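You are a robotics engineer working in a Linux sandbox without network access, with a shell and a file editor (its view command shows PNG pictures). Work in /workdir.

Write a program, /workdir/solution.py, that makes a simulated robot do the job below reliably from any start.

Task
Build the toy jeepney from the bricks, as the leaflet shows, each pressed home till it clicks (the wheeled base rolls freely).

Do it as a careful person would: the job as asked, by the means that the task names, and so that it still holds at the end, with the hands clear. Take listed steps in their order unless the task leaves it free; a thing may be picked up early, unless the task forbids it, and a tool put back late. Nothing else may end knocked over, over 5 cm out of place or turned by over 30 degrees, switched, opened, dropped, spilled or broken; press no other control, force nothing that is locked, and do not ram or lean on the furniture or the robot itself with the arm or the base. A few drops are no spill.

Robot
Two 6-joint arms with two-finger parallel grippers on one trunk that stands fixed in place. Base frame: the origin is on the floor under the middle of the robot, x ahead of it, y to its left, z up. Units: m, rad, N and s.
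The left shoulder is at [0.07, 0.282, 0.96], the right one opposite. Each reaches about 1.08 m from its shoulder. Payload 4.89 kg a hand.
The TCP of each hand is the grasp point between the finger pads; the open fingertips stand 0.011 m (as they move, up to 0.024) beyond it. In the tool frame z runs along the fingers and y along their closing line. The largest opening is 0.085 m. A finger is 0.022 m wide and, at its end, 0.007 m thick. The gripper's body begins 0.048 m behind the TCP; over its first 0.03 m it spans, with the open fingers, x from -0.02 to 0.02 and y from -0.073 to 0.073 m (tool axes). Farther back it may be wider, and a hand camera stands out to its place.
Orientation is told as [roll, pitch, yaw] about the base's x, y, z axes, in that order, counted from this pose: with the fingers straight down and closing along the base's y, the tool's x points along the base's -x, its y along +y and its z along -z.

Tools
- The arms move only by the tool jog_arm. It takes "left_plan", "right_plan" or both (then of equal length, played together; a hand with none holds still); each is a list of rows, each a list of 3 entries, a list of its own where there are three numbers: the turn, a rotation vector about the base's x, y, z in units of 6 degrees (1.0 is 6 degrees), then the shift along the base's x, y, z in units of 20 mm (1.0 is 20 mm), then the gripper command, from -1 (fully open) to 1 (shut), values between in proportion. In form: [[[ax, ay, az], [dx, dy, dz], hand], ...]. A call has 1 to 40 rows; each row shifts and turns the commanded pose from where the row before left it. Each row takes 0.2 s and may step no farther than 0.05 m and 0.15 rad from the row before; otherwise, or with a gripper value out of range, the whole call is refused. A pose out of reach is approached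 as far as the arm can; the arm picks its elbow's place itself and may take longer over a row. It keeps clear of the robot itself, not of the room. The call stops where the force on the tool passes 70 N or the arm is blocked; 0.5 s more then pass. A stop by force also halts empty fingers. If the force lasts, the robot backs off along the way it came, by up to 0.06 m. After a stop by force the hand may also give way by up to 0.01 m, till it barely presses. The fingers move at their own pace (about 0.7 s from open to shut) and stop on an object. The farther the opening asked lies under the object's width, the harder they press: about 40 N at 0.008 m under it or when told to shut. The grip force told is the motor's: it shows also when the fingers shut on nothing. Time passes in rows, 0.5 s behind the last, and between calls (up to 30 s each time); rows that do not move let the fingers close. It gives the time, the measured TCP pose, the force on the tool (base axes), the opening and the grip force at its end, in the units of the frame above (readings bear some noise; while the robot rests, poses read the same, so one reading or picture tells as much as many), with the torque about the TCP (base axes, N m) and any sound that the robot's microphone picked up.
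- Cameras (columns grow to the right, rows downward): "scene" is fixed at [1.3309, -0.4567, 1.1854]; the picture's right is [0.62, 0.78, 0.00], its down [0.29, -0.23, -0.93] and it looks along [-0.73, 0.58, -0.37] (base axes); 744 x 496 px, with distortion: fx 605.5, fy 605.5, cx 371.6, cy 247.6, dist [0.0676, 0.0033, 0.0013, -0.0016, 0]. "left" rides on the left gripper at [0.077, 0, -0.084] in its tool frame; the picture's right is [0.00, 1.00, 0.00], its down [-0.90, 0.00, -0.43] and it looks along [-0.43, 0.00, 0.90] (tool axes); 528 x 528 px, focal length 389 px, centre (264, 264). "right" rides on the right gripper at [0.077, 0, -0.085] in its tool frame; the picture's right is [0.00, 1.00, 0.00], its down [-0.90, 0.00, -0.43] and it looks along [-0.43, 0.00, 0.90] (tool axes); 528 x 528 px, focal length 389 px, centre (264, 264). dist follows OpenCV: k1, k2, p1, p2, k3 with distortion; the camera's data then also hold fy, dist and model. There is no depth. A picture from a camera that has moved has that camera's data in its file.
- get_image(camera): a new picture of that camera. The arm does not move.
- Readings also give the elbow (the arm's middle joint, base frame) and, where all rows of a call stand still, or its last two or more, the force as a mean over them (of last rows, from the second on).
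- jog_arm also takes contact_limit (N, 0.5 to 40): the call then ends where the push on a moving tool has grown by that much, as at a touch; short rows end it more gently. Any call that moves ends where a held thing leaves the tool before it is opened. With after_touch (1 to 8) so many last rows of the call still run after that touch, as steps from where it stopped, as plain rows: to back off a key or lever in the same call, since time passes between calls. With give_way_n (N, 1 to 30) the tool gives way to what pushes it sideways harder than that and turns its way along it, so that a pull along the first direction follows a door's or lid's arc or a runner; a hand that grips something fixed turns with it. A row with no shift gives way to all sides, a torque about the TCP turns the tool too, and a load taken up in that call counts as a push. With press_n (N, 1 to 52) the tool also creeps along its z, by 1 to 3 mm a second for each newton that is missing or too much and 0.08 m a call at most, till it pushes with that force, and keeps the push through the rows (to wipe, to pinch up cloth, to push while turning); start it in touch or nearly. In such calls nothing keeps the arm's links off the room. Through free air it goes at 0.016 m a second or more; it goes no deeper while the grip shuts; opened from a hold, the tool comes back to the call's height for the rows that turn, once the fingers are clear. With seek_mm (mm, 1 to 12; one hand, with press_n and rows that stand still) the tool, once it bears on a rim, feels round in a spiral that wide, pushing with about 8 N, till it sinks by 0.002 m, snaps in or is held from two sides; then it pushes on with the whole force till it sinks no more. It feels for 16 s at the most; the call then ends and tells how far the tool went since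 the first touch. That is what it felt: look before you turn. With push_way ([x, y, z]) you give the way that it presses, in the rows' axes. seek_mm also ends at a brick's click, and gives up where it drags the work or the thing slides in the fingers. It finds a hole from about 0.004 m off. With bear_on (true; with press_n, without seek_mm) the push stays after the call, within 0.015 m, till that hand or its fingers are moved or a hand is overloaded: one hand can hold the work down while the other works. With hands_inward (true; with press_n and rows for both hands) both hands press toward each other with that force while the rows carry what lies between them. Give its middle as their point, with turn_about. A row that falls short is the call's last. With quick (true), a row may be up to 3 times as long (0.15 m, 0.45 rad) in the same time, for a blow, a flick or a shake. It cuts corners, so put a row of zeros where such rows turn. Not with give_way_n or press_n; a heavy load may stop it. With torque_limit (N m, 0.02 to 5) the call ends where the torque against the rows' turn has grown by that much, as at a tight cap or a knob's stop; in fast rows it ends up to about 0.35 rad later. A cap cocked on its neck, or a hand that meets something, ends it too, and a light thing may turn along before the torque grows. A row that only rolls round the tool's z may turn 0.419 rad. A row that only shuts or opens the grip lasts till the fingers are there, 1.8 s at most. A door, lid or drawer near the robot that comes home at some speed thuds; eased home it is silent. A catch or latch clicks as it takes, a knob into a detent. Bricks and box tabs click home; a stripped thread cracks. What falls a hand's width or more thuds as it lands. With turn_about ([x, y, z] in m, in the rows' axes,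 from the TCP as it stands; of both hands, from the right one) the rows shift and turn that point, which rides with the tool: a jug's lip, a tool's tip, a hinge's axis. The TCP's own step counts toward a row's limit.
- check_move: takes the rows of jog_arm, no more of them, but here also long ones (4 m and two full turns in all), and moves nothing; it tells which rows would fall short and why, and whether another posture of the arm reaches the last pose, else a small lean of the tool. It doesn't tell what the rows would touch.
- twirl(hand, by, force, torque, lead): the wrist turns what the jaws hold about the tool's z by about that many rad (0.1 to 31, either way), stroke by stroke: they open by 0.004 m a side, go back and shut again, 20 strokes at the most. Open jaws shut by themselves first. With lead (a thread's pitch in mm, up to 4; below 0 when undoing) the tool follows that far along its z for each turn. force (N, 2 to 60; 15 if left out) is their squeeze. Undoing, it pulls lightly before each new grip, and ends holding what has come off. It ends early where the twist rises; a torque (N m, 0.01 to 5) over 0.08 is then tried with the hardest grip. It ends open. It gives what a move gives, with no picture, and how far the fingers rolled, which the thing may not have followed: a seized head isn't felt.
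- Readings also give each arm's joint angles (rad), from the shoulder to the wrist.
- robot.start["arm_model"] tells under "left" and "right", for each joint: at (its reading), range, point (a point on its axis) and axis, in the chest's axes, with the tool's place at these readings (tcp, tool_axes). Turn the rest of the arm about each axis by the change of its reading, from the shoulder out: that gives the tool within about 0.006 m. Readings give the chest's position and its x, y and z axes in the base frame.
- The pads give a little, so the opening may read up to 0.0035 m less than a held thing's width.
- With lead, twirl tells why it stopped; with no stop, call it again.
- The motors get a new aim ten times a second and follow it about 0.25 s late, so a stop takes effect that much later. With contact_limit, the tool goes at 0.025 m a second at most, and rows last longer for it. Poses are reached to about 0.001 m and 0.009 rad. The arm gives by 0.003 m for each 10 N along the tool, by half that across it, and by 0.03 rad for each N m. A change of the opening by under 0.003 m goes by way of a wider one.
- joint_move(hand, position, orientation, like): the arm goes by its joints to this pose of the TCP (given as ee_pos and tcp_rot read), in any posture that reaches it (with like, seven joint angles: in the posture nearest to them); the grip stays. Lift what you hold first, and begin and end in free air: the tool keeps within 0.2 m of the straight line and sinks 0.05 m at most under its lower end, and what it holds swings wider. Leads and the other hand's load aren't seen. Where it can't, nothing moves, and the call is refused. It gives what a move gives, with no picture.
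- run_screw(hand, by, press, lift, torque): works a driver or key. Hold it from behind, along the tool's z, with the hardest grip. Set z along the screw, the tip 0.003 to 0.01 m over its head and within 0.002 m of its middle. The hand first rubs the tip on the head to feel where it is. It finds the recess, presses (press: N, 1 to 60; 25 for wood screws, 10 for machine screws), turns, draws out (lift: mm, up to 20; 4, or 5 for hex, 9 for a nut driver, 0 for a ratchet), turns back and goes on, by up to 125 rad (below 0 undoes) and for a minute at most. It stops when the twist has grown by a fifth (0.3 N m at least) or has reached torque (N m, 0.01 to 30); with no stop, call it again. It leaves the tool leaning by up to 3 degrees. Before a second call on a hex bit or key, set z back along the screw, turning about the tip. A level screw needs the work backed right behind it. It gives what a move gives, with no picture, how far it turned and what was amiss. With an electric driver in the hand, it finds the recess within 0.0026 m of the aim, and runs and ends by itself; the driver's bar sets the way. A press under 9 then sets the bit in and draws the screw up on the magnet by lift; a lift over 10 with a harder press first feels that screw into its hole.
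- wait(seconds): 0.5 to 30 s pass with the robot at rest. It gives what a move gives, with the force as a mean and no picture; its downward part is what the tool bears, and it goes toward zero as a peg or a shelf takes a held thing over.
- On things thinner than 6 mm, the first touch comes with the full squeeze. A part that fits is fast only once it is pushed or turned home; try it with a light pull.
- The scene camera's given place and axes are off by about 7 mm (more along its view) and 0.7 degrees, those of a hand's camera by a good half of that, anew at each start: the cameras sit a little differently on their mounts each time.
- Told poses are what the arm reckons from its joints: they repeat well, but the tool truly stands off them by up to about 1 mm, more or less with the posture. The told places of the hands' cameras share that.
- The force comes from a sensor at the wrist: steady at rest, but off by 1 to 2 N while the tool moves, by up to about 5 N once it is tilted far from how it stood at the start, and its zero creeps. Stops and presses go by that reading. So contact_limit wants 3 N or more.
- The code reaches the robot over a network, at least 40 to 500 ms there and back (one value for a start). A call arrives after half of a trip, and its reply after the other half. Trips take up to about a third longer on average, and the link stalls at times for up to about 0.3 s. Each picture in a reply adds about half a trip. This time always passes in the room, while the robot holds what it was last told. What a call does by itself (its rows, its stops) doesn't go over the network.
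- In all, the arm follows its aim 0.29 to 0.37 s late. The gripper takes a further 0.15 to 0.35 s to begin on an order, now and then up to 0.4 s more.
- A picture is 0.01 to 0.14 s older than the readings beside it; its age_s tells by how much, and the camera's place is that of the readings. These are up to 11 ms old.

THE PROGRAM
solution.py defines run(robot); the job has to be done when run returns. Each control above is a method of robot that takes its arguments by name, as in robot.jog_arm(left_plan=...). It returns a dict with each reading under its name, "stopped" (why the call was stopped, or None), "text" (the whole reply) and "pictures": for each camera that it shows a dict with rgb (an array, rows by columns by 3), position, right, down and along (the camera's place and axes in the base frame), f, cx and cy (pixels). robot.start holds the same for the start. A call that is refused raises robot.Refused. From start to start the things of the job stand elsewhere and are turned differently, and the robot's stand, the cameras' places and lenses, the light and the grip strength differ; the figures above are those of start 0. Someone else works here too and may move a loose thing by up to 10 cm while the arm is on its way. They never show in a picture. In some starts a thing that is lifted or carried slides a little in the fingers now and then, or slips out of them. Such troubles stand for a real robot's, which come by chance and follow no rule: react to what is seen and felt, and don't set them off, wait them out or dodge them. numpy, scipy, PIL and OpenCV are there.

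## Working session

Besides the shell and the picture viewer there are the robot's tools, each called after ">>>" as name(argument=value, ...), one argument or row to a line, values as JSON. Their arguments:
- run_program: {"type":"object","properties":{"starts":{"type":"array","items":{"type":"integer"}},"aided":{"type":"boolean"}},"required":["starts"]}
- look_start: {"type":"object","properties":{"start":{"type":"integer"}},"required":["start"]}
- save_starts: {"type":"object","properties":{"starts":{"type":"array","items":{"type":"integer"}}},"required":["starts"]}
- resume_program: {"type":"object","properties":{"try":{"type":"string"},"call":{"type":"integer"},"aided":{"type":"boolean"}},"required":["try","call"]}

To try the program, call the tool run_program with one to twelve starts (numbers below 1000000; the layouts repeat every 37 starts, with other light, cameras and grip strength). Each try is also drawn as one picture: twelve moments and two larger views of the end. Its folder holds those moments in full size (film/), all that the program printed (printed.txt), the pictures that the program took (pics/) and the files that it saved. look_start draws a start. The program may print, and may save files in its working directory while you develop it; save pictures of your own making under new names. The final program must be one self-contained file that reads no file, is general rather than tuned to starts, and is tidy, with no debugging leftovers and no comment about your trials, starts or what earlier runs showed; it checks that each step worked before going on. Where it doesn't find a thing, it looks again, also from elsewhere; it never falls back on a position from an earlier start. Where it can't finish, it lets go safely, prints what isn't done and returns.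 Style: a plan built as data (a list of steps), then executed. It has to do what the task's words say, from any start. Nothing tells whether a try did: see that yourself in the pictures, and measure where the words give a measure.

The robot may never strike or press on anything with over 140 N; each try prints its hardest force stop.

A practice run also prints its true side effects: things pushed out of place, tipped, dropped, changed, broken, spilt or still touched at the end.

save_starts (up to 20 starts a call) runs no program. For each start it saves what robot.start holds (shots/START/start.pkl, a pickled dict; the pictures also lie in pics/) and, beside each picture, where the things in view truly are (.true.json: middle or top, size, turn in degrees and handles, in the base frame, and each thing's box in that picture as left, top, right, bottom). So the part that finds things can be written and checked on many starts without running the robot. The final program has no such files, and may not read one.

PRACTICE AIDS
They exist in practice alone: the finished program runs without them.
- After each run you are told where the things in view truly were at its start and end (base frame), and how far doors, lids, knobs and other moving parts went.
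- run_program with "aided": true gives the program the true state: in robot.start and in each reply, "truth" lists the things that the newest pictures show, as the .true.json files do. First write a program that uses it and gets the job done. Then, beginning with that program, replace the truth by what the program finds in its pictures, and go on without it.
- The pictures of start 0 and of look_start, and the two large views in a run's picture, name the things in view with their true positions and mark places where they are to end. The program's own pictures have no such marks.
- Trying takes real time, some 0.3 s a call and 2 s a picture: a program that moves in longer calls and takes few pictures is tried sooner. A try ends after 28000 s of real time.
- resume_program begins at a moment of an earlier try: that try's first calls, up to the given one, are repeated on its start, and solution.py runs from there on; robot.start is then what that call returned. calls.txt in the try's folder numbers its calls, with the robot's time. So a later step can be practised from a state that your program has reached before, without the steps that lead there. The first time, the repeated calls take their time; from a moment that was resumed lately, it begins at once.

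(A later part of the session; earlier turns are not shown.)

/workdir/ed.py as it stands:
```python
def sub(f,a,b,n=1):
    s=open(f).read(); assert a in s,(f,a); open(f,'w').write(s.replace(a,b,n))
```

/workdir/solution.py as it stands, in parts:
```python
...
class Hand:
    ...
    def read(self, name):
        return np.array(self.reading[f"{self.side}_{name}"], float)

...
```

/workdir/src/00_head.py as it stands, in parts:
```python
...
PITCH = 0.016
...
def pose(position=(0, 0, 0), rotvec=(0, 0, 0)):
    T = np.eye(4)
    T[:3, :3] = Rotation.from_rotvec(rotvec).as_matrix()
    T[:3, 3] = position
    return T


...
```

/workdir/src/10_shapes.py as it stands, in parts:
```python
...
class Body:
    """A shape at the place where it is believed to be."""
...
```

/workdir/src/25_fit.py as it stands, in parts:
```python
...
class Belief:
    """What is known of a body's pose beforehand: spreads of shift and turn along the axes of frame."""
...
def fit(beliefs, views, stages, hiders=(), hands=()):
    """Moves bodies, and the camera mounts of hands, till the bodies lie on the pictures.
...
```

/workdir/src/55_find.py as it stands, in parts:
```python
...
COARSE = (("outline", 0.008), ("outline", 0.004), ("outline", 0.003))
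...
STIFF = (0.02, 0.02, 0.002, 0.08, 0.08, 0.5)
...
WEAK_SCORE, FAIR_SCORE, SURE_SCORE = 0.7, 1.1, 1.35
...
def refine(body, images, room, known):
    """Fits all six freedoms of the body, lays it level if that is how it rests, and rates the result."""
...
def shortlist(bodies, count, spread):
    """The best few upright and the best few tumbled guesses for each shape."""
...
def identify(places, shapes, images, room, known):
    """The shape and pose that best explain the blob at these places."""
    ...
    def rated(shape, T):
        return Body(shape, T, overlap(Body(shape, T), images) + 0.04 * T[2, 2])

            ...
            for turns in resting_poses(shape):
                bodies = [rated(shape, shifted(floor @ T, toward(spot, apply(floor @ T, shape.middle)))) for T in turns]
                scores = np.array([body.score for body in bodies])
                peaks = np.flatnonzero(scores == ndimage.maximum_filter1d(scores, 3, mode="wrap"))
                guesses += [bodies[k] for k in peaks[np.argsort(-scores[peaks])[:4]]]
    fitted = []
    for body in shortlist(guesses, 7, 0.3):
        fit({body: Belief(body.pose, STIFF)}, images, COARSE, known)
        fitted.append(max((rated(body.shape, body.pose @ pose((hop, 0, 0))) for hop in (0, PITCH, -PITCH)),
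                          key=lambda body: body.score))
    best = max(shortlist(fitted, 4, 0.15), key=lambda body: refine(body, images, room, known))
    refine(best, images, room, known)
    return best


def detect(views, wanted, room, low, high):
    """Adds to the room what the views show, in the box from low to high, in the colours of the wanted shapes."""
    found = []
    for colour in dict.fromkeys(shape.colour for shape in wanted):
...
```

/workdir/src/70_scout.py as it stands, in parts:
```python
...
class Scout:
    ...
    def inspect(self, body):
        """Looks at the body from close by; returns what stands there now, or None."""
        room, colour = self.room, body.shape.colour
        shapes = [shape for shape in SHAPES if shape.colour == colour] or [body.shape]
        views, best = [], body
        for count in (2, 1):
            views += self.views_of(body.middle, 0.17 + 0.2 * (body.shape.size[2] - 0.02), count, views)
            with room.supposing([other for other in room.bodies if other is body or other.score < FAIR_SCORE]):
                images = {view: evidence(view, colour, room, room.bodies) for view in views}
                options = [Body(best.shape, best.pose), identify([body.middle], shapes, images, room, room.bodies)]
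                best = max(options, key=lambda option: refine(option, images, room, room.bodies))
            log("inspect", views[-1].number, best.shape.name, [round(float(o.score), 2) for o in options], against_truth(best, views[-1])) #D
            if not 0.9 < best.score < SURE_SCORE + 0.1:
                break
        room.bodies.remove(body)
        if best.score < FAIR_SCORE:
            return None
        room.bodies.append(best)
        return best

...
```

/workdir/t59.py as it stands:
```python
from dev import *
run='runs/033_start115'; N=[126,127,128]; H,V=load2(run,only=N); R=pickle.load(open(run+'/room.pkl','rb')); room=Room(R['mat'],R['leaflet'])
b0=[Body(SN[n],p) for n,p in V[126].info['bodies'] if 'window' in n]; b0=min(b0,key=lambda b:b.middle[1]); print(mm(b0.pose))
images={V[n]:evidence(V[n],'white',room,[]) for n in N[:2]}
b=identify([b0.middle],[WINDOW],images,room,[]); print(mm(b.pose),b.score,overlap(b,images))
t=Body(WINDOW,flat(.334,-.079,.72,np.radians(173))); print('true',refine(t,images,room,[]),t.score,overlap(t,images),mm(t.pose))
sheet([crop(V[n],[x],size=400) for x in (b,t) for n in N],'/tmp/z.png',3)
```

View /tmp/z.png

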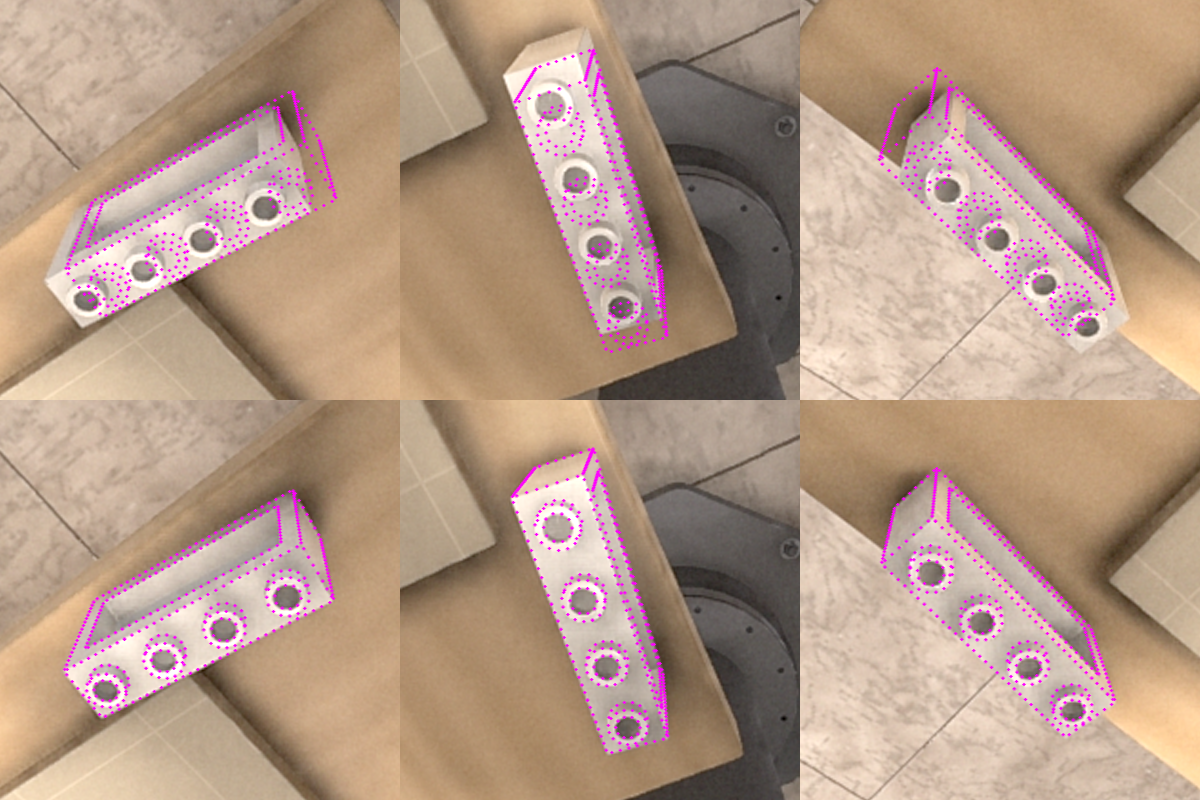

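```bash
cd /workdir && cat t44.py; python3 - <<'E'
from ed import sub
f='src/55_find.py'
sub(f,'''        fitted.append(max((rated(body.shape, body.pose @ pose((hop, 0, 0))) for hop in (0, PITCH, -PITCH)),
                          key=lambda body: body.score))
    best = max(shortlist(fitted, 4, 0.15), key=lambda body: refine(body, images, room, known))
    refine(best, images, room, known)
    return best
''','''        fitted.append(max((rated(body.shape, body.pose @ pose((hop, 0, 0))) for hop in (0, PITCH, -PITCH)),
                          key=lambda body: body.score))
    best = max(shortlist(fitted, 4, 0.15), key=lambda body: refine(body, images, room, known))
    # A long part may have come to rest some way off along its length.
    hops = (0, PITCH / 2, -PITCH / 2) if best.score < SURE_SCORE + 0.1 else ()
    trials = [Body(best.shape, best.pose @ pose((hop, 0, 0))) for hop in hops]
    for trial in trials:
        fit({trial: Belief(trial.pose, STIFF)}, images, COARSE[1:], known)
    return max([best] + trials, key=lambda body: refine(body, images, room, known))
''')
sub('src/70_scout.py','identify([body.middle], shapes, images, room, room.bodies)]','identify([best.middle], shapes, images, room, room.bodies)]')
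E
python3 t59.py
```

```text
from dev import *
for run in sys.argv[1:]:
    D=pickle.load(open(run+'/data.pkl','rb')); N=[i for i,d in enumerate(D) if not d['bodies']][:12]; del D
    H,V=load2(run,only=N); V=[V[n] for n in N]; R=pickle.load(open(run+'/room.pkl','rb'))
    room=Room(R['mat'],R['leaflet']); room.bodies=[Body(BASE,p,2) for n,p,s in R['bodies'] if n=='wheeled base']
    c=apply(room.mat, corners_of((-0.5, -0.32, 0.006), (0.5, 0.3, 0.04)))
    F=detect(V,[s.shape for s in PLAN],room,c.min(0),c.max(0))
    print(run,len(F),'min %.2f'%min(b.score for b in F),'before',len(R['bodies'])-1,'%.2f'%min(s for n,p,s in R['bodies']),flush=True); compare(room.bodies,truths(V[:1]+V[1:]))
[325.25 -81.4  723.17  -9.55 -19.78  10.83]
[334.04 -78.68 720.34  -0.01  -0.    -7.03] 1.6516136175973042 0.9115814594414368
true 3.352894164536415 1.6525696371363563 0.9124482222936467 [334.03 -78.68 720.34  -0.01   0.02 172.97]
```

```bash
cd /workdir && (python3 t44.py runs/033_start115 runs/033_start122 runs/033_start114 runs/032_start43 runs/033_start113 > /tmp/a.txt 2>&1 &  python3 t44.py runs/032_start44 runs/032_start73 runs/033_start111 runs/033_start112 runs/031_start60 runs/031_start62 > /tmp/b.txt 2>&1; wait); cat /tmp/a.txt /tmp/b.txt | cut -c1-170
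```

```text
runs/033_start115 14 min 0.85 before 13 1.35
   MISSING white one-by-four window frame [0.334, -0.079, 0.741] 0
   FALSE white window frame [0.484 0.408 0.739] 0.85
runs/033_start122 15 min 0.98 before 14 1.35
    BAD red two-by-four brick [0.973, 0.011, 0.738] e [-1.9 -0.   1.5] dyaw 0.5 tilt 13/11 score 1.50
    BAD green sloped brick [0.556, -0.078, 0.737] e [-1.   1.3  1.4] dyaw -1.0 tilt 23/23 score 1.54
     white window frame [0.782, -0.049, 0.75] e [-0.6  0.5  0.6] dyaw -0.5 tilt 0/0 score 1.22
   FALSE white window frame [0.465 0.387 0.739] 0.98
runs/033_start114 15 min 0.94 before 14 1.35
     white window frame [0.312, -0.057, 0.741] e [0.7 0.5 0.5] dyaw 0.2 tilt 0/0 score 1.20
   FALSE white window frame [0.602 0.069 0.748] 0.94
runs/032_start43 15 min 0.79 before 14 1.35
     white window frame [0.317, -0.005, 0.741] e [-0.8 -0.5  0.5] dyaw 0.2 tilt 0/0 score 1.30
    BAD yellow two-by-six plate [0.503, 0.0, 0.734] e [-0.1 -1.   0.6] dyaw -0.3 tilt 4/0 score 1.62
   FALSE white window frame [0.613 0.095 0.748] 0.79
runs/033_start113 14 min 1.45 before 14 1.35
runs/032_start44 15 min 0.90 before 14 1.35
   FALSE white window frame [0.605 0.073 0.748] 0.90
runs/032_start73 15 min 0.80 before 14 1.35
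     white window frame [1.044, -0.022, 0.747] e [ 0.3 -0.6 -0.6] dyaw 0.6 tilt 12/12 score 1.30
   FALSE white window frame [0.487 0.125 0.748] 0.80
runs/033_start111 14 min 0.78 before 14 1.35
    BAD white window frame [0.397, 0.0, 0.75] e [ 5.8 -3.3 -1.9] dyaw 19.4 tilt 16/0 score 0.78
runs/033_start112 15 min 0.89 before 14 1.35
    BAD white window frame [0.862, -0.108, 0.75] e [-0.4  0.3 -2.5] dyaw 0.3 tilt 180/0 score 1.38
   FALSE yellow two-by-six plate [0.804 0.271 0.768] 0.89
runs/031_start60 14 min 1.36 before 14 1.35
runs/031_start62 16 min 0.78 before 14 1.35
    BAD yellow round brick [0.774, -0.119, 0.732] e [-1.1  1.1  6.2] dyaw 0.0 tilt 6/0 score 1.30
   FALSE yellow two-by-six plate [0.816 0.275 0.736] 0.78
   FALSE yellow round brick [0.262 0.361 0.728] 0.99
```

```bash
cd /workdir && cat build.sh && ./build.sh dev && wc -l solution.py src/* && python3 -c "import ast;ast.parse(open('solution.py').read())" && ls runs | tail -20
```

```text
#!/bin/bash
# ./build.sh dev [extra.py] | final
cd /workdir
if [ "$1" = final ]; then cat src/*.py | grep -v ' #D$' > solution.py; else cat src/*.py dev_hooks.py $2 > solution.py; fi
python3 -c "import ast;ast.parse(open('solution.py').read())" && wc -l solution.py
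2199 solution.py
  2199 solution.py
   122 src/00_head.py
   196 src/10_shapes.py
    33 src/18_colour.py
    98 src/20_view.py
   166 src/25_fit.py
    68 src/30_room.py
   104 src/40_arm.py
   101 src/45_hand.py
   139 src/50_space.py
   203 src/55_find.py
    96 src/60_plan.py
   274 src/65_grasp.py
   185 src/70_scout.py
   360 src/80_build.py
    16 src/90_run.py
  4360 total
031_start60
031_start62
031_start67
031_start68
032_start42
032_start43
032_start44
032_start56
032_start57
032_start70
032_start72
032_start73
033_start111
033_start112
033_start113
033_start114
033_start115
033_start120
033_start122
033_start123
```

```bash
cd /workdir && cat src/80_build* src/90_run*
```

```text
# ---------------------------------------------------------------- building

# How far a body may be off what is believed of it, the shifts and turns at which it is looked for again,
# and how well its edges then have to lie on the picture.
Doubt = collections.namedtuple("Doubt", "spreads twists support")
RESTING = Doubt(SETTLED, [(0.003, 0, 0, 0, 0, 0), (0, 0.003, 0, 0, 0, 0)], 0.45)
ROLLING = Doubt((0.004, 0.004, 0.0005, 0.005, 0.005, 0.05),
                [(0.004, 0, 0, 0, 0, 0), (0, 0.003, 0, 0, 0, 0), (PITCH, 0, 0, 0, 0, 0)], 0.49)
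PERCHED = Doubt((0.002, 0.002, 0.002, 0.05, 0.05, 0.05), [(0, 0, 0.003, 0, 0, 0), (0.003, 0, 0, 0, 0, 0)], 0.43)
HELD = Doubt((0.0007, 0.0007, 0.0007, 0.012, 0.03, 0.012), [(0, 0, 0.004, 0, 0, 0)], 0.40)
SLID = Doubt((0.0006, 0.0007, 0.004, 0.012, 0.05, 0.012),
             [(0.004, 0, 0, 0, 0, 0), (0, 0, 0.004, 0, 0, 0), (0, 0, 0, 0, 0.2, 0), (0, 0, 0, 0, 0.45, 0)], 0.42)
# Where a part is tried, one after the other, if it comes down on top of the studs and not round them.
FEELING_ROUND = 0.0005 * np.array([(0, 0), (0, 0), (0, 0), (1, 0), (-1, 0), (0, 1), (0, -1)])
HOVER = 0.0062
TOUCH_N = 4
MOVES_PER_PART = 16


class Builder(Scout):
    """Carries out the moves, and checks each of them."""

    def __init__(self, robot):
        super().__init__(robot)
        self.done = []
        self.move = None

    @property
    def clicked(self):
        """Whether the part of the present step has clicked home."""
        return self.ears.count > len(self.done)

    def follow_up(self, body, view, doubt, frame):
        """Renews the body's pose from the view; returns whether the view shows it there."""
        hiders = self.room.bodies + [hand.held for hand in self.hands if hand.held]
        before = body.pose
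        support = track(body, view, Belief(before, doubt.spreads, frame), hiders, doubt.twists)
        log("   track", view.number, body.shape.name.split()[-1], "%.2f" % support, mm(inverse(before) @ body.pose), against_truth(body, view) if support < GOOD_SUPPORT else "") #D
        if support <= doubt.support:
            body.pose = before
        return support > doubt.support

    def gauge(self, hand):
        """Measures how the held part sits in the fingers; returns the view."""
        body, view = hand.held, hand.picture()
        for doubt in (HELD, SLID):
            body.pose = before = view.tool @ hand.hold
            seen = self.follow_up(body, view, doubt, view.tool)
            if seen and separation(body.pose, before)[0] < 0.0012:
                break
        if not seen:
            raise Trouble(f"the {body.shape.name} is not seen in the fingers")
        hand.hold = inverse(view.tool) @ body.pose
        return view

    def pick(self, move):
        """Grips the move's body and lifts it."""
        hand, body = move.hand, move.body
        body.pose = move.start
        up = way_up(body.pose @ move.tool)
        self.travel(hand, shifted(body.pose @ move.tool, 0.045 * up), move.opening)
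        frame = body.pose if tumble_rank(body.pose) == 0 else np.eye(4)
        if not self.follow_up(body, hand.picture(), ROLLING if body is self.car else RESTING, frame):
            raise Trouble(f"the {body.shape.name} is no longer where it was")
        move.start, T = body.pose, body.pose @ move.tool
        hand.line(shifted(T, 0.038 * up))
        if move.width == BY_STUDS.width:
            # The studs are so low that the fingertips have to rest on the plate.
            hand.line(shifted(T, 0.012 * up), 0.01, opening=move.width + 0.004)
            hand.line_up(shifted(T, 0.008 * up), np.zeros(3))
            hand.line(shifted(hand.aim, -0.013 * up), 0.001, contact_limit=TOUCH_N)
        else:
            hand.line(T, 0.005, contact_limit=TOUCH_N + 1)
        log("  down", mm(inverse(T) @ hand.pose)) #D
        if (hand.pose - T)[:3, 3] @ up > 0.002:
            raise Trouble("the fingers met something on the way down")
        # A full squeeze would lever the car's windows off their studs.
        hand.rest(opening=move.width - 0.003 if body is self.car and self.done else 0)
        log("  width %.1f of %.1f" % (hand.width * 1000, move.width * 1000), hand.read("finger_force")) #D
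        if not -0.004 < hand.width - move.width < 0.002:
            raise Trouble(f"the fingers did not close on the {body.shape.name}")
        self.room.bodies.remove(body)
        missed = (inverse(hand.pose) @ T)[:3, 3] * [1, 0, move.width != BY_STUDS.width]
        hand.held, hand.hold, hand.held_width = body, shifted(inverse(move.tool), missed), hand.width
        hand.rise(max(CARRY_Z - apply(body.pose, body.shape.corners)[:, 2].min(), 0.02))
        self.gauge(hand)

    def let_go(self, hand, spare):
        """Opens the fingers a little and draws them off the part, which is then a body of the room again."""
        body, hand.held = hand.held, None
        body.pose = hand.pose @ hand.hold
        self.room.bodies.append(body)
        hand.rest(opening=hand.held_width + spare)
        hand.line(shifted(hand.aim, 0.045 * way_up(hand.aim)), 0.015)

    def lower(self, hand, T):
        """Brings the held part down from above T till it touches, and lets go."""
        if not hand.line(shifted(T, -0.012 * Z_AXIS), 0.004, contact_limit=TOUCH_N):
            hand.rise(-0.02, 0.004, contact_limit=TOUCH_N)
        log("  set down", mm(inverse(T) @ hand.pose)) #D
        self.let_go(hand, 0.008)

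    def set_down(self, hand, goal):
        self.travel(hand, shifted(goal @ inverse(hand.hold), (CARRY_Z - MAT_Z) * Z_AXIS))
        with contextlib.suppress(Trouble):
            self.gauge(hand)
        hand.line(shifted(goal @ inverse(hand.hold), 0.04 * Z_AXIS))
        self.lower(hand, goal @ inverse(hand.hold))

    def offset(self, body, step):
        """How far the body is off its slot: sideways at most, and in height at its middle."""
        feet = corners_of((*-body.shape.size[:2] / 2, 0), (*body.shape.size[:2] / 2, 0)) * (body.shape is not ROUND)
        turns = [flat(0, 0, 0, 2 * np.pi * k / body.shape.turns) for k in range(body.shape.turns)]
        gaps = min((apply(inverse(self.car.pose @ step.slot) @ body.pose @ turn, feet) - feet for turn in turns),
                   key=np.linalg.norm)
        log("  offset", mm(inverse(self.car.pose @ step.slot) @ body.pose), "side %.1f high %.1f" % (1000 * np.abs(gaps[:, :2]).max(), 1000 * gaps[:, 2].mean())) #D
        return np.abs(gaps[:, :2]).max(), gaps[:, 2].mean()

    def sight(self, hand, step):
        """Measures the held part and the car in one picture; returns how far the part is off its slot."""
        view = self.gauge(hand)
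        if not self.follow_up(self.car, view, ROLLING, self.car.pose):
            raise Trouble("the car is no longer where it was")
        T = self.car.pose @ step.slot @ inverse(hand.hold)
        fingers = apply(T, finger_points(hand.width))
        if T[2, 2] > -0.93 or not self.room.arm_fits(hand, T) or self.room.body_gap(fingers) < -0.0025:
            raise Trouble(f"the {step.shape.name} sits badly in the fingers")
        return self.offset(hand.held, step)

    def set_on(self, hand, step):
        """Sets the held part on its studs, and presses it as hard as it can be without sliding in the fingers."""
        def over(height, aside):
            return self.car.pose @ flat(*aside, height) @ step.slot @ inverse(hand.hold)

        high, away = self.car.shape.size[2] + STUD_H + 0.016 - step.slot[2, 3], np.array(step.away)
        force = 9 if step.gentle else np.clip(0.7 * hand.read("finger_force"), 9, step.force + 4)
        self.travel(hand, over(high, 0.003 * away))
        self.sight(hand, step)
        hand.line(over(high - 0.006, 0.003 * away))
        hand.line(over(HOVER + 0.001, 0.002 * away), 0.005, contact_limit=TOUCH_N)
        for aside in FEELING_ROUND:
            if self.sight(hand, step)[1] < 0.0012 or self.clicked:
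                return
            hand.line_up(over(HOVER, aside + 0.0001 * away), hand.hold[:3, 3])
            hand.rise(-HOVER - 0.001, 0.001, contact_limit=TOUCH_N)
            if self.clicked:
                return
            sideways, height = self.sight(hand, step)
            if sideways < 0.001 and height < (0.0034 if step.shape is ROUND else 0.0046):
                self.press(hand, force)
                if self.clicked:
                    return
                # A part that needs more force than that only has to have slipped over the tops of its studs.
                sideways, height = self.sight(hand, step)
                if self.clicked or sideways < 0.001 and height < (0.0036 if force < 4 * step.studs - 3 else 0.0015):
                    return
            # The part stands on top of the studs, and that tells its distance from the camera better than a picture.
            ray = CAMERA_ON_TOOL[:3, 3] - apply(hand.hold, step.shape.middle)
            if abs(height - STUD_H) < 0.0025:
                hand.hold = shifted(hand.hold, ray / ray[2] * (height - STUD_H))
            hand.rise(0.004)
        raise Trouble(f"the {step.shape.name} does not go onto its studs")

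    def press(self, hand, force):
        """Presses straight down, harder and harder, till a click, up to this force, or till something gives way."""
        height, count = hand.pose[2, 3], self.ears.count
        for level in [*np.arange(14, force - 3, 10), force]:
            hand.rest(5, press_n=float(level), push_way=[0, 0, -1], bear_on=True)
            log("  press %.0f" % level, hand.force, self.ears.count, "sunk %.1f" % (1000 * (height - hand.pose[2, 3]))) #D
            if height - hand.pose[2, 3] > 0.007:
                return
            if self.ears.count > count:
                break
        hand.rest(2, press_n=float(level), push_way=[0, 0, -1])
        log("  eased", hand.read("ft_force"), self.ears.count) #D

    def press_with_tips(self, hand, step, tool, force):
        """Presses on the top of a part that sits on its studs, with the fingers shut."""
        T, count = self.car.pose @ step.tips_on_top(tool), self.ears.count
        self.travel(hand, shifted(T, 0.02 * Z_AXIS))
        hand.rest(opening=0)
        hand.line(shifted(T, -0.002 * Z_AXIS), 0.003, contact_limit=TOUCH_N)
        if self.ears.count <= count:
            self.press(hand, force)
        hand.rise(0.03)
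        hand.rest(opening=0.06)

    def press_home(self, hand, body, step, tool):
        """Looks at a part that stands on its studs, and presses till it has clicked and is flush."""
        for presses in range(4):
            view, before = hand.picture(), self.car.pose
            if not self.follow_up(self.car, view, ROLLING, before):
                break
            body.pose = self.car.pose @ (step.slot if self.clicked or presses else inverse(before) @ body.pose)
            if not self.follow_up(body, view, PERCHED, body.pose):
                break
            sideways, height = self.offset(body, step)
            if sideways < 0.002 and (self.clicked and height < 0.0025 or presses == 3 and height < 0.001):
                self.room.bodies.remove(body)
                self.done.append(step)
                self.car.shape = car_shape(len(self.done))
                return
            if sideways > 0.0015 or height > 0.0039 or presses == 3 or self.clicked:
                break
            self.press_with_tips(hand, step, tool, step.force * (1 + 0.07 * presses))
        raise Trouble(f"the {step.shape.name} did not go home")

    def hover_over(self, step):
        """Takes a hand to over the step's place, ready to look and press; returns the hand and its tool pose."""
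        mounts = Planner(self.room, self.hands, self.car).mounts(step, self.car.pose)
        if not mounts:
            raise Trouble(f"no hand reaches the place of the {step.shape.name}")
        hand, tool, _, _ = min(mounts, key=lambda mount: mount[3])
        self.travel(hand, shifted(self.car.pose @ step.slot @ tool, 0.045 * Z_AXIS), 0.06)
        return hand, tool

    def mend(self):
        """Where a click is lacking, as after a pop, presses on the uppermost parts till it has come."""
        for step in reversed(self.done):
            tips = apply(self.car.pose @ step.tips_on_top(step.grips[0].tools()[0]), finger_points(0))
            if (self.ears.count < len(self.done) and step.shape is not ROUND
                    and self.room.body_gap(tips + 0.003 * Z_AXIS) > 0):
                hand, tool = self.hover_over(step)
                if not self.follow_up(self.car, hand.picture(), ROLLING, self.car.pose):
                    raise Trouble("the car is no longer where it was")
                log("mend", step.shape.name, self.ears.count) #D
                # A hard press could lever a window that stands free off its studs.
                self.press_with_tips(hand, step, tool, 14 if step.shape is WINDOW else step.force)
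        self.ears.count = max(self.ears.count, len(self.done))

    def missing(self):
        """The shapes that are still needed and not known to lie anywhere."""
        needed = collections.Counter(step.shape for step in PLAN[len(self.done):])
        return list((needed - collections.Counter(body.shape for body in self.room.bodies)).elements())

    def obtain(self, step, shunned):
        """A loose part for the step that has just been seen from close by."""
        shape, seen = step.shape, []
        for _ in range(8):
            bodies = [body for body in self.room.bodies if body.shape.colour == shape.colour and body not in seen
                      and (body.shape is shape or body.score < SURE_SCORE + 0.1 or shape.colour == "green")]
            guess = min(bodies, default=None, key=lambda body: (
                body.shape is not shape, any(np.linalg.norm(body.middle - point) < 0.01 for point in shunned),
                np.linalg.norm(body.middle - apply(self.car.pose, step.slot[:3, 3]))))
            body = guess and self.inspect(guess)
            if body and body.shape is shape:
                return body
            seen.append(body)
            if not guess or (not body and shape in self.missing()):
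                return self.seek(shape, guess and guess.middle, self.missing())
        raise Trouble(f"no {shape.name} can be made out")

    def choose(self, body):
        """The next move toward having the body on the car, after a fresh look at whatever else it moves; or None."""
        for fresh in (False, True):
            planner, steps = Planner(self.room, self.hands, self.car), PLAN[len(self.done):]
            move = (planner.for_safety() or not planner.site_suits(self.car.pose, steps) and planner.for_car(steps)
                    or planner.for_later(body) or planner.for_part(body, steps))
            if fresh or not move or move.body is body:
                return move
            if move.body is self.car:
                self.find_car()
            else:
                self.inspect(move.body)

    def advance(self, step, shunned):
        """Makes one move toward having the step done."""
        body = self.obtain(step, shunned)
        sideways, height = self.offset(body, step)
        if sideways < 0.0015 and height < 0.003:
            hand, tool = self.hover_over(step)
            return self.press_home(hand, body, step, tool)
        move = self.choose(body)
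        if not move:
            # What seems to be in the way may have been moved, or misjudged from afar.
            for other in [other for other in self.room.bodies if other not in (body, self.car)]:
                if min(np.linalg.norm(other.middle - near.middle) for near in (body, self.car)) < 0.12:
                    self.inspect(other)
            shunned.append(body.middle)
            raise DeadEnd(f"no hand can take the {step.shape.name} to its place")
        log("move", move.body.shape.name, move.hand.side, "direct" if move.goal is None else mm(move.goal), "tool tilt %.0f" % np.degrees(np.pi - tilt_of(move.start @ move.tool))) #D
        self.move, hand = move, move.hand
        self.ears.count = len(self.done)
        self.pick(move)
        if move.goal is None:
            self.set_on(hand, step)
            self.let_go(hand, 0.005)
            self.press_home(hand, move.body, step, move.tool)
        else:
            self.set_down(hand, move.goal)
            if move.body is self.car:
                self.find_car()

    def free_hand(self):
        """After trouble in a move: puts back what the hand still holds, and lifts the hand clear."""
        hand = self.move.hand
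        if hand.held and self.clicked:
            self.let_go(hand, 0.005)
        if hand.held and hand.width > hand.held_width - 0.004:
            with contextlib.suppress(Trouble):
                hand.rise(0.02)
                self.set_down(hand, self.move.start)
        if hand.held and hand.width > hand.held_width - 0.004:
            with contextlib.suppress(Trouble):
                self.lower(hand, shifted(hand.aim, (MAT_Z - (hand.aim @ hand.hold)[2, 3]) * Z_AXIS))
        hand.held, where = None, hand.pose[:3, 3]
        hand.rest(opening=max(hand.opening, hand.width + 0.005))
        hand.line(shifted(hand.aim, max(CARRY_Z + 0.03 - where[2], 0.03) * way_up(hand.aim)), 0.015)
        return where

    def recover(self):
        """Frees the hand, and looks for the car and for a part that was lost."""
        body, where = self.car, None
        if self.move:
            self.room.mishaps.append((self.move.hand, self.move.start @ self.move.tool))
            body, where = self.move.body, self.free_hand()
        self.move = None
        self.find_car()
        if body not in self.room.bodies and body.shape is not self.car.shape:
            self.seek(body.shape, where, self.missing())

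    def add(self, step):
        """Brings the step's part onto the car, by way of the mat where one grip won't do."""
        shunned, trouble, dead_ends = [], None, 0
        for _ in range(MOVES_PER_PART):
            try:
                if trouble:
                    self.recover()
                self.mend()
                if step in self.done:
                    return
                self.advance(step, shunned)
                self.move = trouble = None
            except Trouble as error:
                trouble, dead_ends = error, dead_ends + isinstance(error, DeadEnd)
                log("TROUBLE", error) #D
            if dead_ends > 3:
                break
        raise trouble or Trouble(f"the {step.shape.name} does not get to its place")

    def doubtful_steps(self):
        """Looks the finished car over from all round; returns the steps whose parts are not seen in place."""
        views = self.views_of(self.car.middle, 0.2, 4)
        fit({self.car: Belief(self.car.pose, ROLLING.spreads, self.car.pose)}, views, FINE[1:], self.room.bodies)
        members = self.car.members
        log("final", [round(float(edge_support(m, views, members).mean()), 2) for m in members]) #D
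        return [step for step, member in zip(self.done, members[1:])
                if edge_support(member, views, members).mean() < POOR_SUPPORT]

    def retire(self):
        """Leaves both hands empty and clear of the work."""
        if self.move:
            self.free_hand()
        for hand in self.hands if self.room else ():
            try:
                self.park(hand)
            except Trouble:
                hand.rise(0.1, contact_limit=TOUCH_N)


def run(robot):
    builder = Builder(robot)
    try:
        builder.survey()
        save_room(builder) #D
        for step in PLAN:
            log("STEP", PLAN.index(step), step.shape.name) #D
            builder.add(step)
        doubtful = builder.doubtful_steps()
        print("Not seen in place: " + ", ".join(step.shape.name for step in doubtful) if doubtful
              else "The jeepney is built.")
    except Trouble as trouble:
        left = PLAN[len(builder.done):]
        print(f"Stopped: {trouble}. Not done: " + (", ".join(step.shape.name for step in left) or "the last look"))
    finally:
        builder.retire()
```

>>> run_program(
  starts=[114,115,125,127,130,131],
  aided=true,
)

```text
start 114: the program ran to its end; ended at 1264 s after 668 calls; force stops 0; side effects: none; picture: runs/034_start114/film.png
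truly, at the start (base frame, m): dark grey wheeled base middle [0.618, 0.085, 0.747], turned -103.0 degrees; red two-by-four brick middle [1.038, -0.071, 0.732], turned -12.0 degrees; red two-by-four brick middle [0.967, -0.039, 0.741], turned 95.0 degrees; blue two-by-four brick middle [0.736, 0.044, 0.741], turned 154.0 degrees; green two-by-two brick middle [0.374, 0.168, 0.741], turned 75.0 degrees; yellow round brick middle [0.764, 0.119, 0.741], turned 89.0 degrees; yellow round brick middle [0.67, -0.015, 0.741], turned 26.0 degrees; green two-by-two sloped brick middle [0.596, -0.048, 0.741], turned 121.0 degrees; white one-by-four window frame middle [0.876, 0.075, 0.75], turned -18.0 degrees; white one-by-four window frame middle [0.312, -0.057, 0.741], turned -75.0 degrees; white one-by-four window frame middle [0.448, 0.124, 0.75], turned 65.0 degrees; yellow two-by-six building plate middle [0.317, 0.041, 0.73], turned 129.0 degrees; yellow two-by-six building plate middle [0.696, -0.101, 0.734], turned 29.0 degrees; orange two-by-two brick middle [0.607, -0.124, 0.737], turned -12.0 degrees; red one-by-two brick middle [0.519, 0.198, 0.741], turned 20.0 degrees; jeepney leaflet middle [0.675, 0.327, 0.853], turned 2.0 degrees
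truly, at the end (base frame, m): dark grey wheeled base middle [0.62, 0.081, 0.747], turned -104.0 degrees; red two-by-four brick middle [0.596, 0.054, 0.773], turned 76.0 degrees; red two-by-four brick middle [0.627, 0.046, 0.773], turned 76.0 degrees; blue two-by-four brick middle [0.624, 0.097, 0.773], turned -14.0 degrees; yellow round brick middle [0.61, 0.141, 0.773], turned 52.0 degrees; green two-by-two sloped brick middle [0.631, 0.128, 0.792], turned 76.0 degrees; white one-by-four window frame middle [0.626, 0.104, 0.802], turned -14.0 degrees; white one-by-four window frame middle [0.589, 0.056, 0.802], turned -104.0 degrees; white one-by-four window frame middle [0.635, 0.044, 0.801], turned 76.0 degrees; yellow two-by-six building plate middle [0.6, 0.069, 0.824], turned -104.0 degrees; yellow two-by-six building plate middle [0.631, 0.062, 0.824], turned 76.0 degrees; orange two-by-two brick middle [0.612, 0.05, 0.837], turned -104.0 degrees; red one-by-two brick middle [0.626, 0.104, 0.837], turned -14.0 degrees; jeepney leaflet middle [0.675, 0.327, 0.853], turned 2.0 degrees
truly, parts that move: toy wheel turns from 0 (shut) to 360 (open) degrees: 0 at the start, -0.7 to 26 on the way, 18.5 at the end
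The jeepney is built.
done 14 cpu 154

start 115: the program ran to its end; ended at 1275 s after 781 calls; force stops 0; side effects: none; picture: runs/034_start115/film.png
truly, at the start (base frame, m): dark grey wheeled base middle [0.688, 0.103, 0.747], turned 165.0 degrees; red two-by-four brick middle [1.014, -0.005, 0.732], turned 145.0 degrees; red two-by-four brick middle [0.886, 0.069, 0.741], turned 123.0 degrees; blue two-by-four brick middle [0.636, -0.037, 0.741], turned -178.0 degrees; green two-by-two brick middle [0.418, 0.115, 0.741], turned 106.0 degrees; yellow round brick middle [0.603, 0.015, 0.741], turned 138.0 degrees; yellow round brick middle [0.756, -0.077, 0.732], turned 40.0 degrees; green two-by-two sloped brick middle [0.567, 0.22, 0.741], turned 169.0 degrees; white one-by-four window frame middle [0.806, 0.108, 0.75], turned -49.0 degrees; white one-by-four window frame middle [0.717, -0.025, 0.75], turned 145.0 degrees; white one-by-four window frame middle [0.334, -0.079, 0.741], turned 173.0 degrees; yellow two-by-six building plate middle [0.684, 0.218, 0.734], turned -9.0 degrees; yellow two-by-six building plate middle [0.506, -0.018, 0.734], turned 130.0 degrees; orange two-by-two brick middle [0.567, 0.104, 0.741], turned -66.0 degrees; red one-by-two brick middle [0.552, 0.167, 0.741], turned 94.0 degrees; jeepney leaflet middle [0.684, 0.381, 0.853], turned -2.0 degrees
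truly, at the end (base frame, m): dark grey wheeled base middle [0.704, 0.1, 0.747], turned 164.0 degrees; red two-by-four brick middle [0.731, 0.076, 0.773], turned -16.0 degrees; red two-by-four brick middle [0.74, 0.107, 0.773], turned 164.0 degrees; blue two-by-four brick middle [0.689, 0.104, 0.773], turned -106.0 degrees; green two-by-two brick middle [0.658, 0.113, 0.773], turned 74.0 degrees; yellow round brick middle [0.657, 0.139, 0.773], turned 71.0 degrees; yellow round brick middle [0.644, 0.092, 0.773], turned 34.0 degrees; green two-by-two sloped brick middle [0.658, 0.113, 0.792], turned 164.0 degrees; white one-by-four window frame middle [0.728, 0.068, 0.802], turned 164.0 degrees; white one-by-four window frame middle [0.681, 0.107, 0.802], turned -106.0 degrees; yellow two-by-six building plate middle [0.724, 0.111, 0.824], turned -16.0 degrees; yellow two-by-six building plate middle [0.715, 0.08, 0.824], turned 164.0 degrees; orange two-by-two brick middle [0.735, 0.091, 0.837], turned -106.0 degrees; red one-by-two brick middle [0.681, 0.107, 0.837], turned -106.0 degrees; jeepney leaflet middle [0.684, 0.381, 0.853], turned -2.0 degrees
truly, parts that move: toy wheel turns from 0 (shut) to 360 (open) degrees: -0 at the start, -80 to -0 on the way, -56.9 at the end
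The jeepney is built.
done 14 cpu 216

start 125: the program ran to its end; ended at 1049 s after 548 calls; force stops 0; side effects: none; picture: runs/034_start125/film.png
truly, at the start (base frame, m): dark grey wheeled base middle [0.667, 0.184, 0.747], turned 180.0 degrees; red two-by-four brick middle [0.877, 0.02, 0.741], turned -33.0 degrees; red two-by-four brick middle [0.909, 0.093, 0.741], turned 178.0 degrees; blue two-by-four brick middle [0.981, -0.057, 0.741], turned -104.0 degrees; green two-by-two brick middle [0.774, 0.017, 0.741], turned 20.0 degrees; yellow round brick middle [0.834, 0.092, 0.741], turned -55.0 degrees; yellow round brick middle [0.748, 0.068, 0.741], turned 148.0 degrees; green two-by-two sloped brick middle [0.413, -0.012, 0.732], turned -20.0 degrees; white one-by-four window frame middle [0.777, 0.228, 0.75], turned 25.0 degrees; white one-by-four window frame middle [0.678, 0.015, 0.75], turned -120.0 degrees; white one-by-four window frame middle [0.587, 0.012, 0.75], turned 55.0 degrees; yellow two-by-six building plate middle [0.535, 0.16, 0.734], turned 172.0 degrees; yellow two-by-six building plate middle [0.778, -0.034, 0.734], turned -3.0 degrees; orange two-by-two brick middle [0.412, 0.08, 0.732], turned 49.0 degrees; red one-by-two brick middle [0.651, -0.077, 0.732], turned 91.0 degrees; jeepney leaflet middle [0.701, 0.381, 0.853], turned 3.0 degrees
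truly, at the end (base frame, m): dark grey wheeled base middle [0.692, 0.184, 0.747], turned 180.0 degrees; red two-by-four brick middle [0.66, 0.168, 0.773], turned 0.0 degrees; red two-by-four brick middle [0.66, 0.2, 0.773], turned 180.0 degrees; blue two-by-four brick middle [0.708, 0.184, 0.773], turned -90.0 degrees; green two-by-two brick middle [0.74, 0.184, 0.773], turned 0.0 degrees; yellow round brick middle [0.748, 0.208, 0.773], turned -133.0 degrees; yellow round brick middle [0.748, 0.16, 0.773], turned -93.0 degrees; green two-by-two sloped brick middle [0.74, 0.184, 0.792], turned 0.0 degrees; white one-by-four window frame middle [0.66, 0.16, 0.802], turned 0.0 degrees; white one-by-four window frame middle [0.66, 0.208, 0.801], turned 180.0 degrees; white one-by-four window frame middle [0.716, 0.184, 0.801], turned 90.0 degrees; yellow two-by-six building plate middle [0.676, 0.168, 0.824], turned 180.0 degrees; yellow two-by-six building plate middle [0.676, 0.2, 0.824], turned 0.0 degrees; orange two-by-two brick middle [0.66, 0.185, 0.837], turned 90.0 degrees; red one-by-two brick middle [0.716, 0.184, 0.837], turned 90.0 degrees; jeepney leaflet middle [0.701, 0.381, 0.853], turned 3.0 degrees
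truly, parts that move: toy wheel turns from 0 (shut) to 360 (open) degrees: 0 at the start, -104.7 to 0 on the way, -104.7 at the end
The jeepney is built.
done 14 cpu 122

start 127: the program ran to its end; ended at 1371 s after 533 calls; force stops 0; side effects: none; picture: runs/034_start127/film.png
truly, at the start (base frame, m): dark grey wheeled base middle [0.688, 0.178, 0.747], turned 13.0 degrees; red two-by-four brick middle [0.877, -0.016, 0.741], turned 143.0 degrees; red two-by-four brick middle [0.813, 0.193, 0.741], turned 156.0 degrees; blue two-by-four brick middle [0.997, 0.069, 0.741], turned 160.0 degrees; green two-by-two brick middle [0.43, -0.006, 0.741], turned 17.0 degrees; yellow round brick middle [0.741, 0.079, 0.741], turned 112.0 degrees; yellow round brick middle [0.897, 0.16, 0.741], turned -148.0 degrees; green two-by-two sloped brick middle [0.509, 0.057, 0.741], turned -62.0 degrees; white one-by-four window frame middle [0.767, -0.06, 0.75], turned 37.0 degrees; white one-by-four window frame middle [0.417, -0.051, 0.75], turned 177.0 degrees; white one-by-four window frame middle [0.549, 0.183, 0.75], turned 91.0 degrees; yellow two-by-six building plate middle [0.447, 0.226, 0.734], turned 67.0 degrees; yellow two-by-six building plate middle [0.368, 0.104, 0.725], turned 108.0 degrees; orange two-by-two brick middle [0.625, 0.019, 0.741], turned -12.0 degrees; red one-by-two brick middle [0.636, 0.082, 0.741], turned -46.0 degrees; jeepney leaflet middle [0.735, 0.399, 0.853], turned 0.0 degrees
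truly, at the end (base frame, m): dark grey wheeled base middle [0.71, 0.182, 0.747], turned 13.0 degrees; red two-by-four brick middle [0.675, 0.191, 0.773], turned 13.0 degrees; red two-by-four brick middle [0.682, 0.159, 0.773], turned 13.0 degrees; blue two-by-four brick middle [0.725, 0.186, 0.773], turned 103.0 degrees; green two-by-two brick middle [0.756, 0.193, 0.773], turned -77.0 degrees; yellow round brick middle [0.77, 0.171, 0.773], turned -133.0 degrees; yellow round brick middle [0.759, 0.218, 0.773], turned 160.0 degrees; green two-by-two sloped brick middle [0.756, 0.193, 0.792], turned 13.0 degrees; white one-by-four window frame middle [0.673, 0.199, 0.801], turned 13.0 degrees; white one-by-four window frame middle [0.733, 0.188, 0.802], turned -77.0 degrees; white one-by-four window frame middle [0.684, 0.152, 0.802], turned 13.0 degrees; yellow two-by-six building plate middle [0.698, 0.163, 0.824], turned 13.0 degrees; yellow two-by-six building plate middle [0.69, 0.194, 0.824], turned 13.0 degrees; orange two-by-two brick middle [0.678, 0.175, 0.837], turned -167.0 degrees; red one-by-two brick middle [0.733, 0.187, 0.837], turned 103.0 degrees
truly, parts that move: toy wheel turns from 0 (shut) to 360 (open) degrees: -0 at the start, -0 to 80 on the way, 79.5 at the end
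The jeepney is built.
done 14 cpu 306

start 130: the program ran to its end; ended at 1602 s after 707 calls; force stops 0; side effects: none; picture: runs/034_start130/film.png
truly, at the start (base frame, m): dark grey wheeled base middle [0.638, -0.069, 0.747], turned 49.0 degrees; red two-by-four brick middle [0.629, 0.052, 0.741], turned 76.0 degrees; red two-by-four brick middle [0.829, -0.168, 0.741], turned 33.0 degrees; blue two-by-four brick middle [0.784, -0.045, 0.741], turned 98.0 degrees; green two-by-two brick middle [0.492, -0.174, 0.737], turned -85.0 degrees; yellow round brick middle [0.733, -0.429, 0.732], turned 148.0 degrees; yellow round brick middle [0.559, -0.144, 0.741], turned 75.0 degrees; green two-by-two sloped brick middle [0.37, 0.1, 0.736], turned 41.0 degrees; white one-by-four window frame middle [0.815, -0.266, 0.75], turned 125.0 degrees; white one-by-four window frame middle [0.446, 0.194, 0.746], turned 168.0 degrees; white one-by-four window frame middle [0.286, 0.036, 0.728], turned 77.0 degrees; yellow two-by-six building plate middle [0.594, 0.127, 0.734], turned 61.0 degrees; yellow two-by-six building plate middle [0.465, -0.007, 0.734], turned 135.0 degrees; orange two-by-two brick middle [0.721, 0.0, 0.741], turned -3.0 degrees; red one-by-two brick middle [0.432, -0.088, 0.741], turned -166.0 degrees; toy wheel middle [0.636, -0.133, 0.743], turned to 0.0 degrees (shut 0.0, open 360.0)
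truly, at the end (base frame, m): dark grey wheeled base middle [0.66, -0.047, 0.747], turned 48.0 degrees; red two-by-four brick middle [0.65, -0.082, 0.773], turned 48.0 degrees; red two-by-four brick middle [0.626, -0.06, 0.773], turned 48.0 degrees; blue two-by-four brick middle [0.67, -0.035, 0.773], turned -42.0 degrees; green two-by-two brick middle [0.692, -0.012, 0.773], turned 138.0 degrees; yellow round brick middle [0.715, -0.022, 0.773], turned -166.0 degrees; green two-by-two sloped brick middle [0.692, -0.012, 0.792], turned 48.0 degrees; white one-by-four window frame middle [0.656, -0.087, 0.801], turned -132.0 degrees; white one-by-four window frame middle [0.621, -0.055, 0.802], turned -132.0 degrees; white one-by-four window frame middle [0.676, -0.029, 0.802], turned 138.0 degrees; yellow two-by-six building plate middle [0.637, -0.049, 0.824], turned 48.0 degrees; yellow two-by-six building plate middle [0.661, -0.07, 0.824], turned 48.0 degrees; orange two-by-two brick middle [0.638, -0.071, 0.837], turned 48.0 degrees; red one-by-two brick middle [0.676, -0.03, 0.837], turned 138.0 degrees
truly, parts that move: toy wheel turns from 0 (shut) to 360 (open) degrees: 0 at the start, 0 to 130.7 on the way, 83.1 at the end
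The jeepney is built.
done 14 cpu 391

start 131: the program ran to its end; ended at 1101 s after 543 calls; force stops 0; side effects: none; picture: runs/034_start131/film.png
truly, at the start (base frame, m): dark grey wheeled base middle [0.708, 0.047, 0.747], turned 135.0 degrees; red two-by-four brick middle [0.711, -0.077, 0.741], turned -55.0 degrees; red two-by-four brick middle [0.972, -0.378, 0.732], turned -101.0 degrees; blue two-by-four brick middle [0.745, -0.189, 0.741], turned -80.0 degrees; green two-by-two brick middle [0.656, -0.2, 0.741], turned -168.0 degrees; yellow round brick middle [0.703, -0.316, 0.728], turned 135.0 degrees; yellow round brick middle [0.839, -0.009, 0.741], turned 107.0 degrees; green two-by-two sloped brick middle [0.378, 0.106, 0.732], turned 85.0 degrees; white one-by-four window frame middle [0.815, -0.16, 0.75], turned 103.0 degrees; white one-by-four window frame middle [0.571, 0.084, 0.75], turned -94.0 degrees; white one-by-four window frame middle [0.476, 0.167, 0.741], turned 122.0 degrees; yellow two-by-six building plate middle [0.606, -0.028, 0.734], turned 48.0 degrees; yellow two-by-six building plate middle [0.438, 0.034, 0.734], turned 82.0 degrees; orange two-by-two brick middle [0.654, -0.108, 0.741], turned 57.0 degrees; red one-by-two brick middle [0.548, 0.203, 0.737], turned -37.0 degrees; beige project board middle [0.718, -0.081, 0.724], turned -45.0 degrees
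truly, at the end (base frame, m): dark grey wheeled base middle [0.723, 0.036, 0.747], turned 135.0 degrees; red two-by-four brick middle [0.757, 0.025, 0.773], turned -45.0 degrees; red two-by-four brick middle [0.734, 0.002, 0.773], turned -45.0 degrees; blue two-by-four brick middle [0.711, 0.047, 0.773], turned -135.0 degrees; green two-by-two brick middle [0.689, 0.07, 0.773], turned -135.0 degrees; yellow round brick middle [0.666, 0.059, 0.773], turned -83.0 degrees; yellow round brick middle [0.7, 0.093, 0.773], turned -17.0 degrees; green two-by-two sloped brick middle [0.689, 0.07, 0.792], turned 135.0 degrees; white one-by-four window frame middle [0.729, -0.003, 0.802], turned 135.0 degrees; white one-by-four window frame middle [0.762, 0.031, 0.801], turned -45.0 degrees; white one-by-four window frame middle [0.706, 0.053, 0.801], turned -135.0 degrees; yellow two-by-six building plate middle [0.745, 0.036, 0.824], turned 135.0 degrees; yellow two-by-six building plate middle [0.723, 0.014, 0.824], turned 135.0 degrees; orange two-by-two brick middle [0.746, 0.014, 0.837], turned 45.0 degrees; red one-by-two brick middle [0.706, 0.053, 0.837], turned 46.0 degrees
truly, parts that move: toy wheel turns from 0 (shut) to 360 (open) degrees: 0 at the start, -78.4 to 0 on the way, -78.4 at the end
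The jeepney is built.
done 14 cpu 118
```

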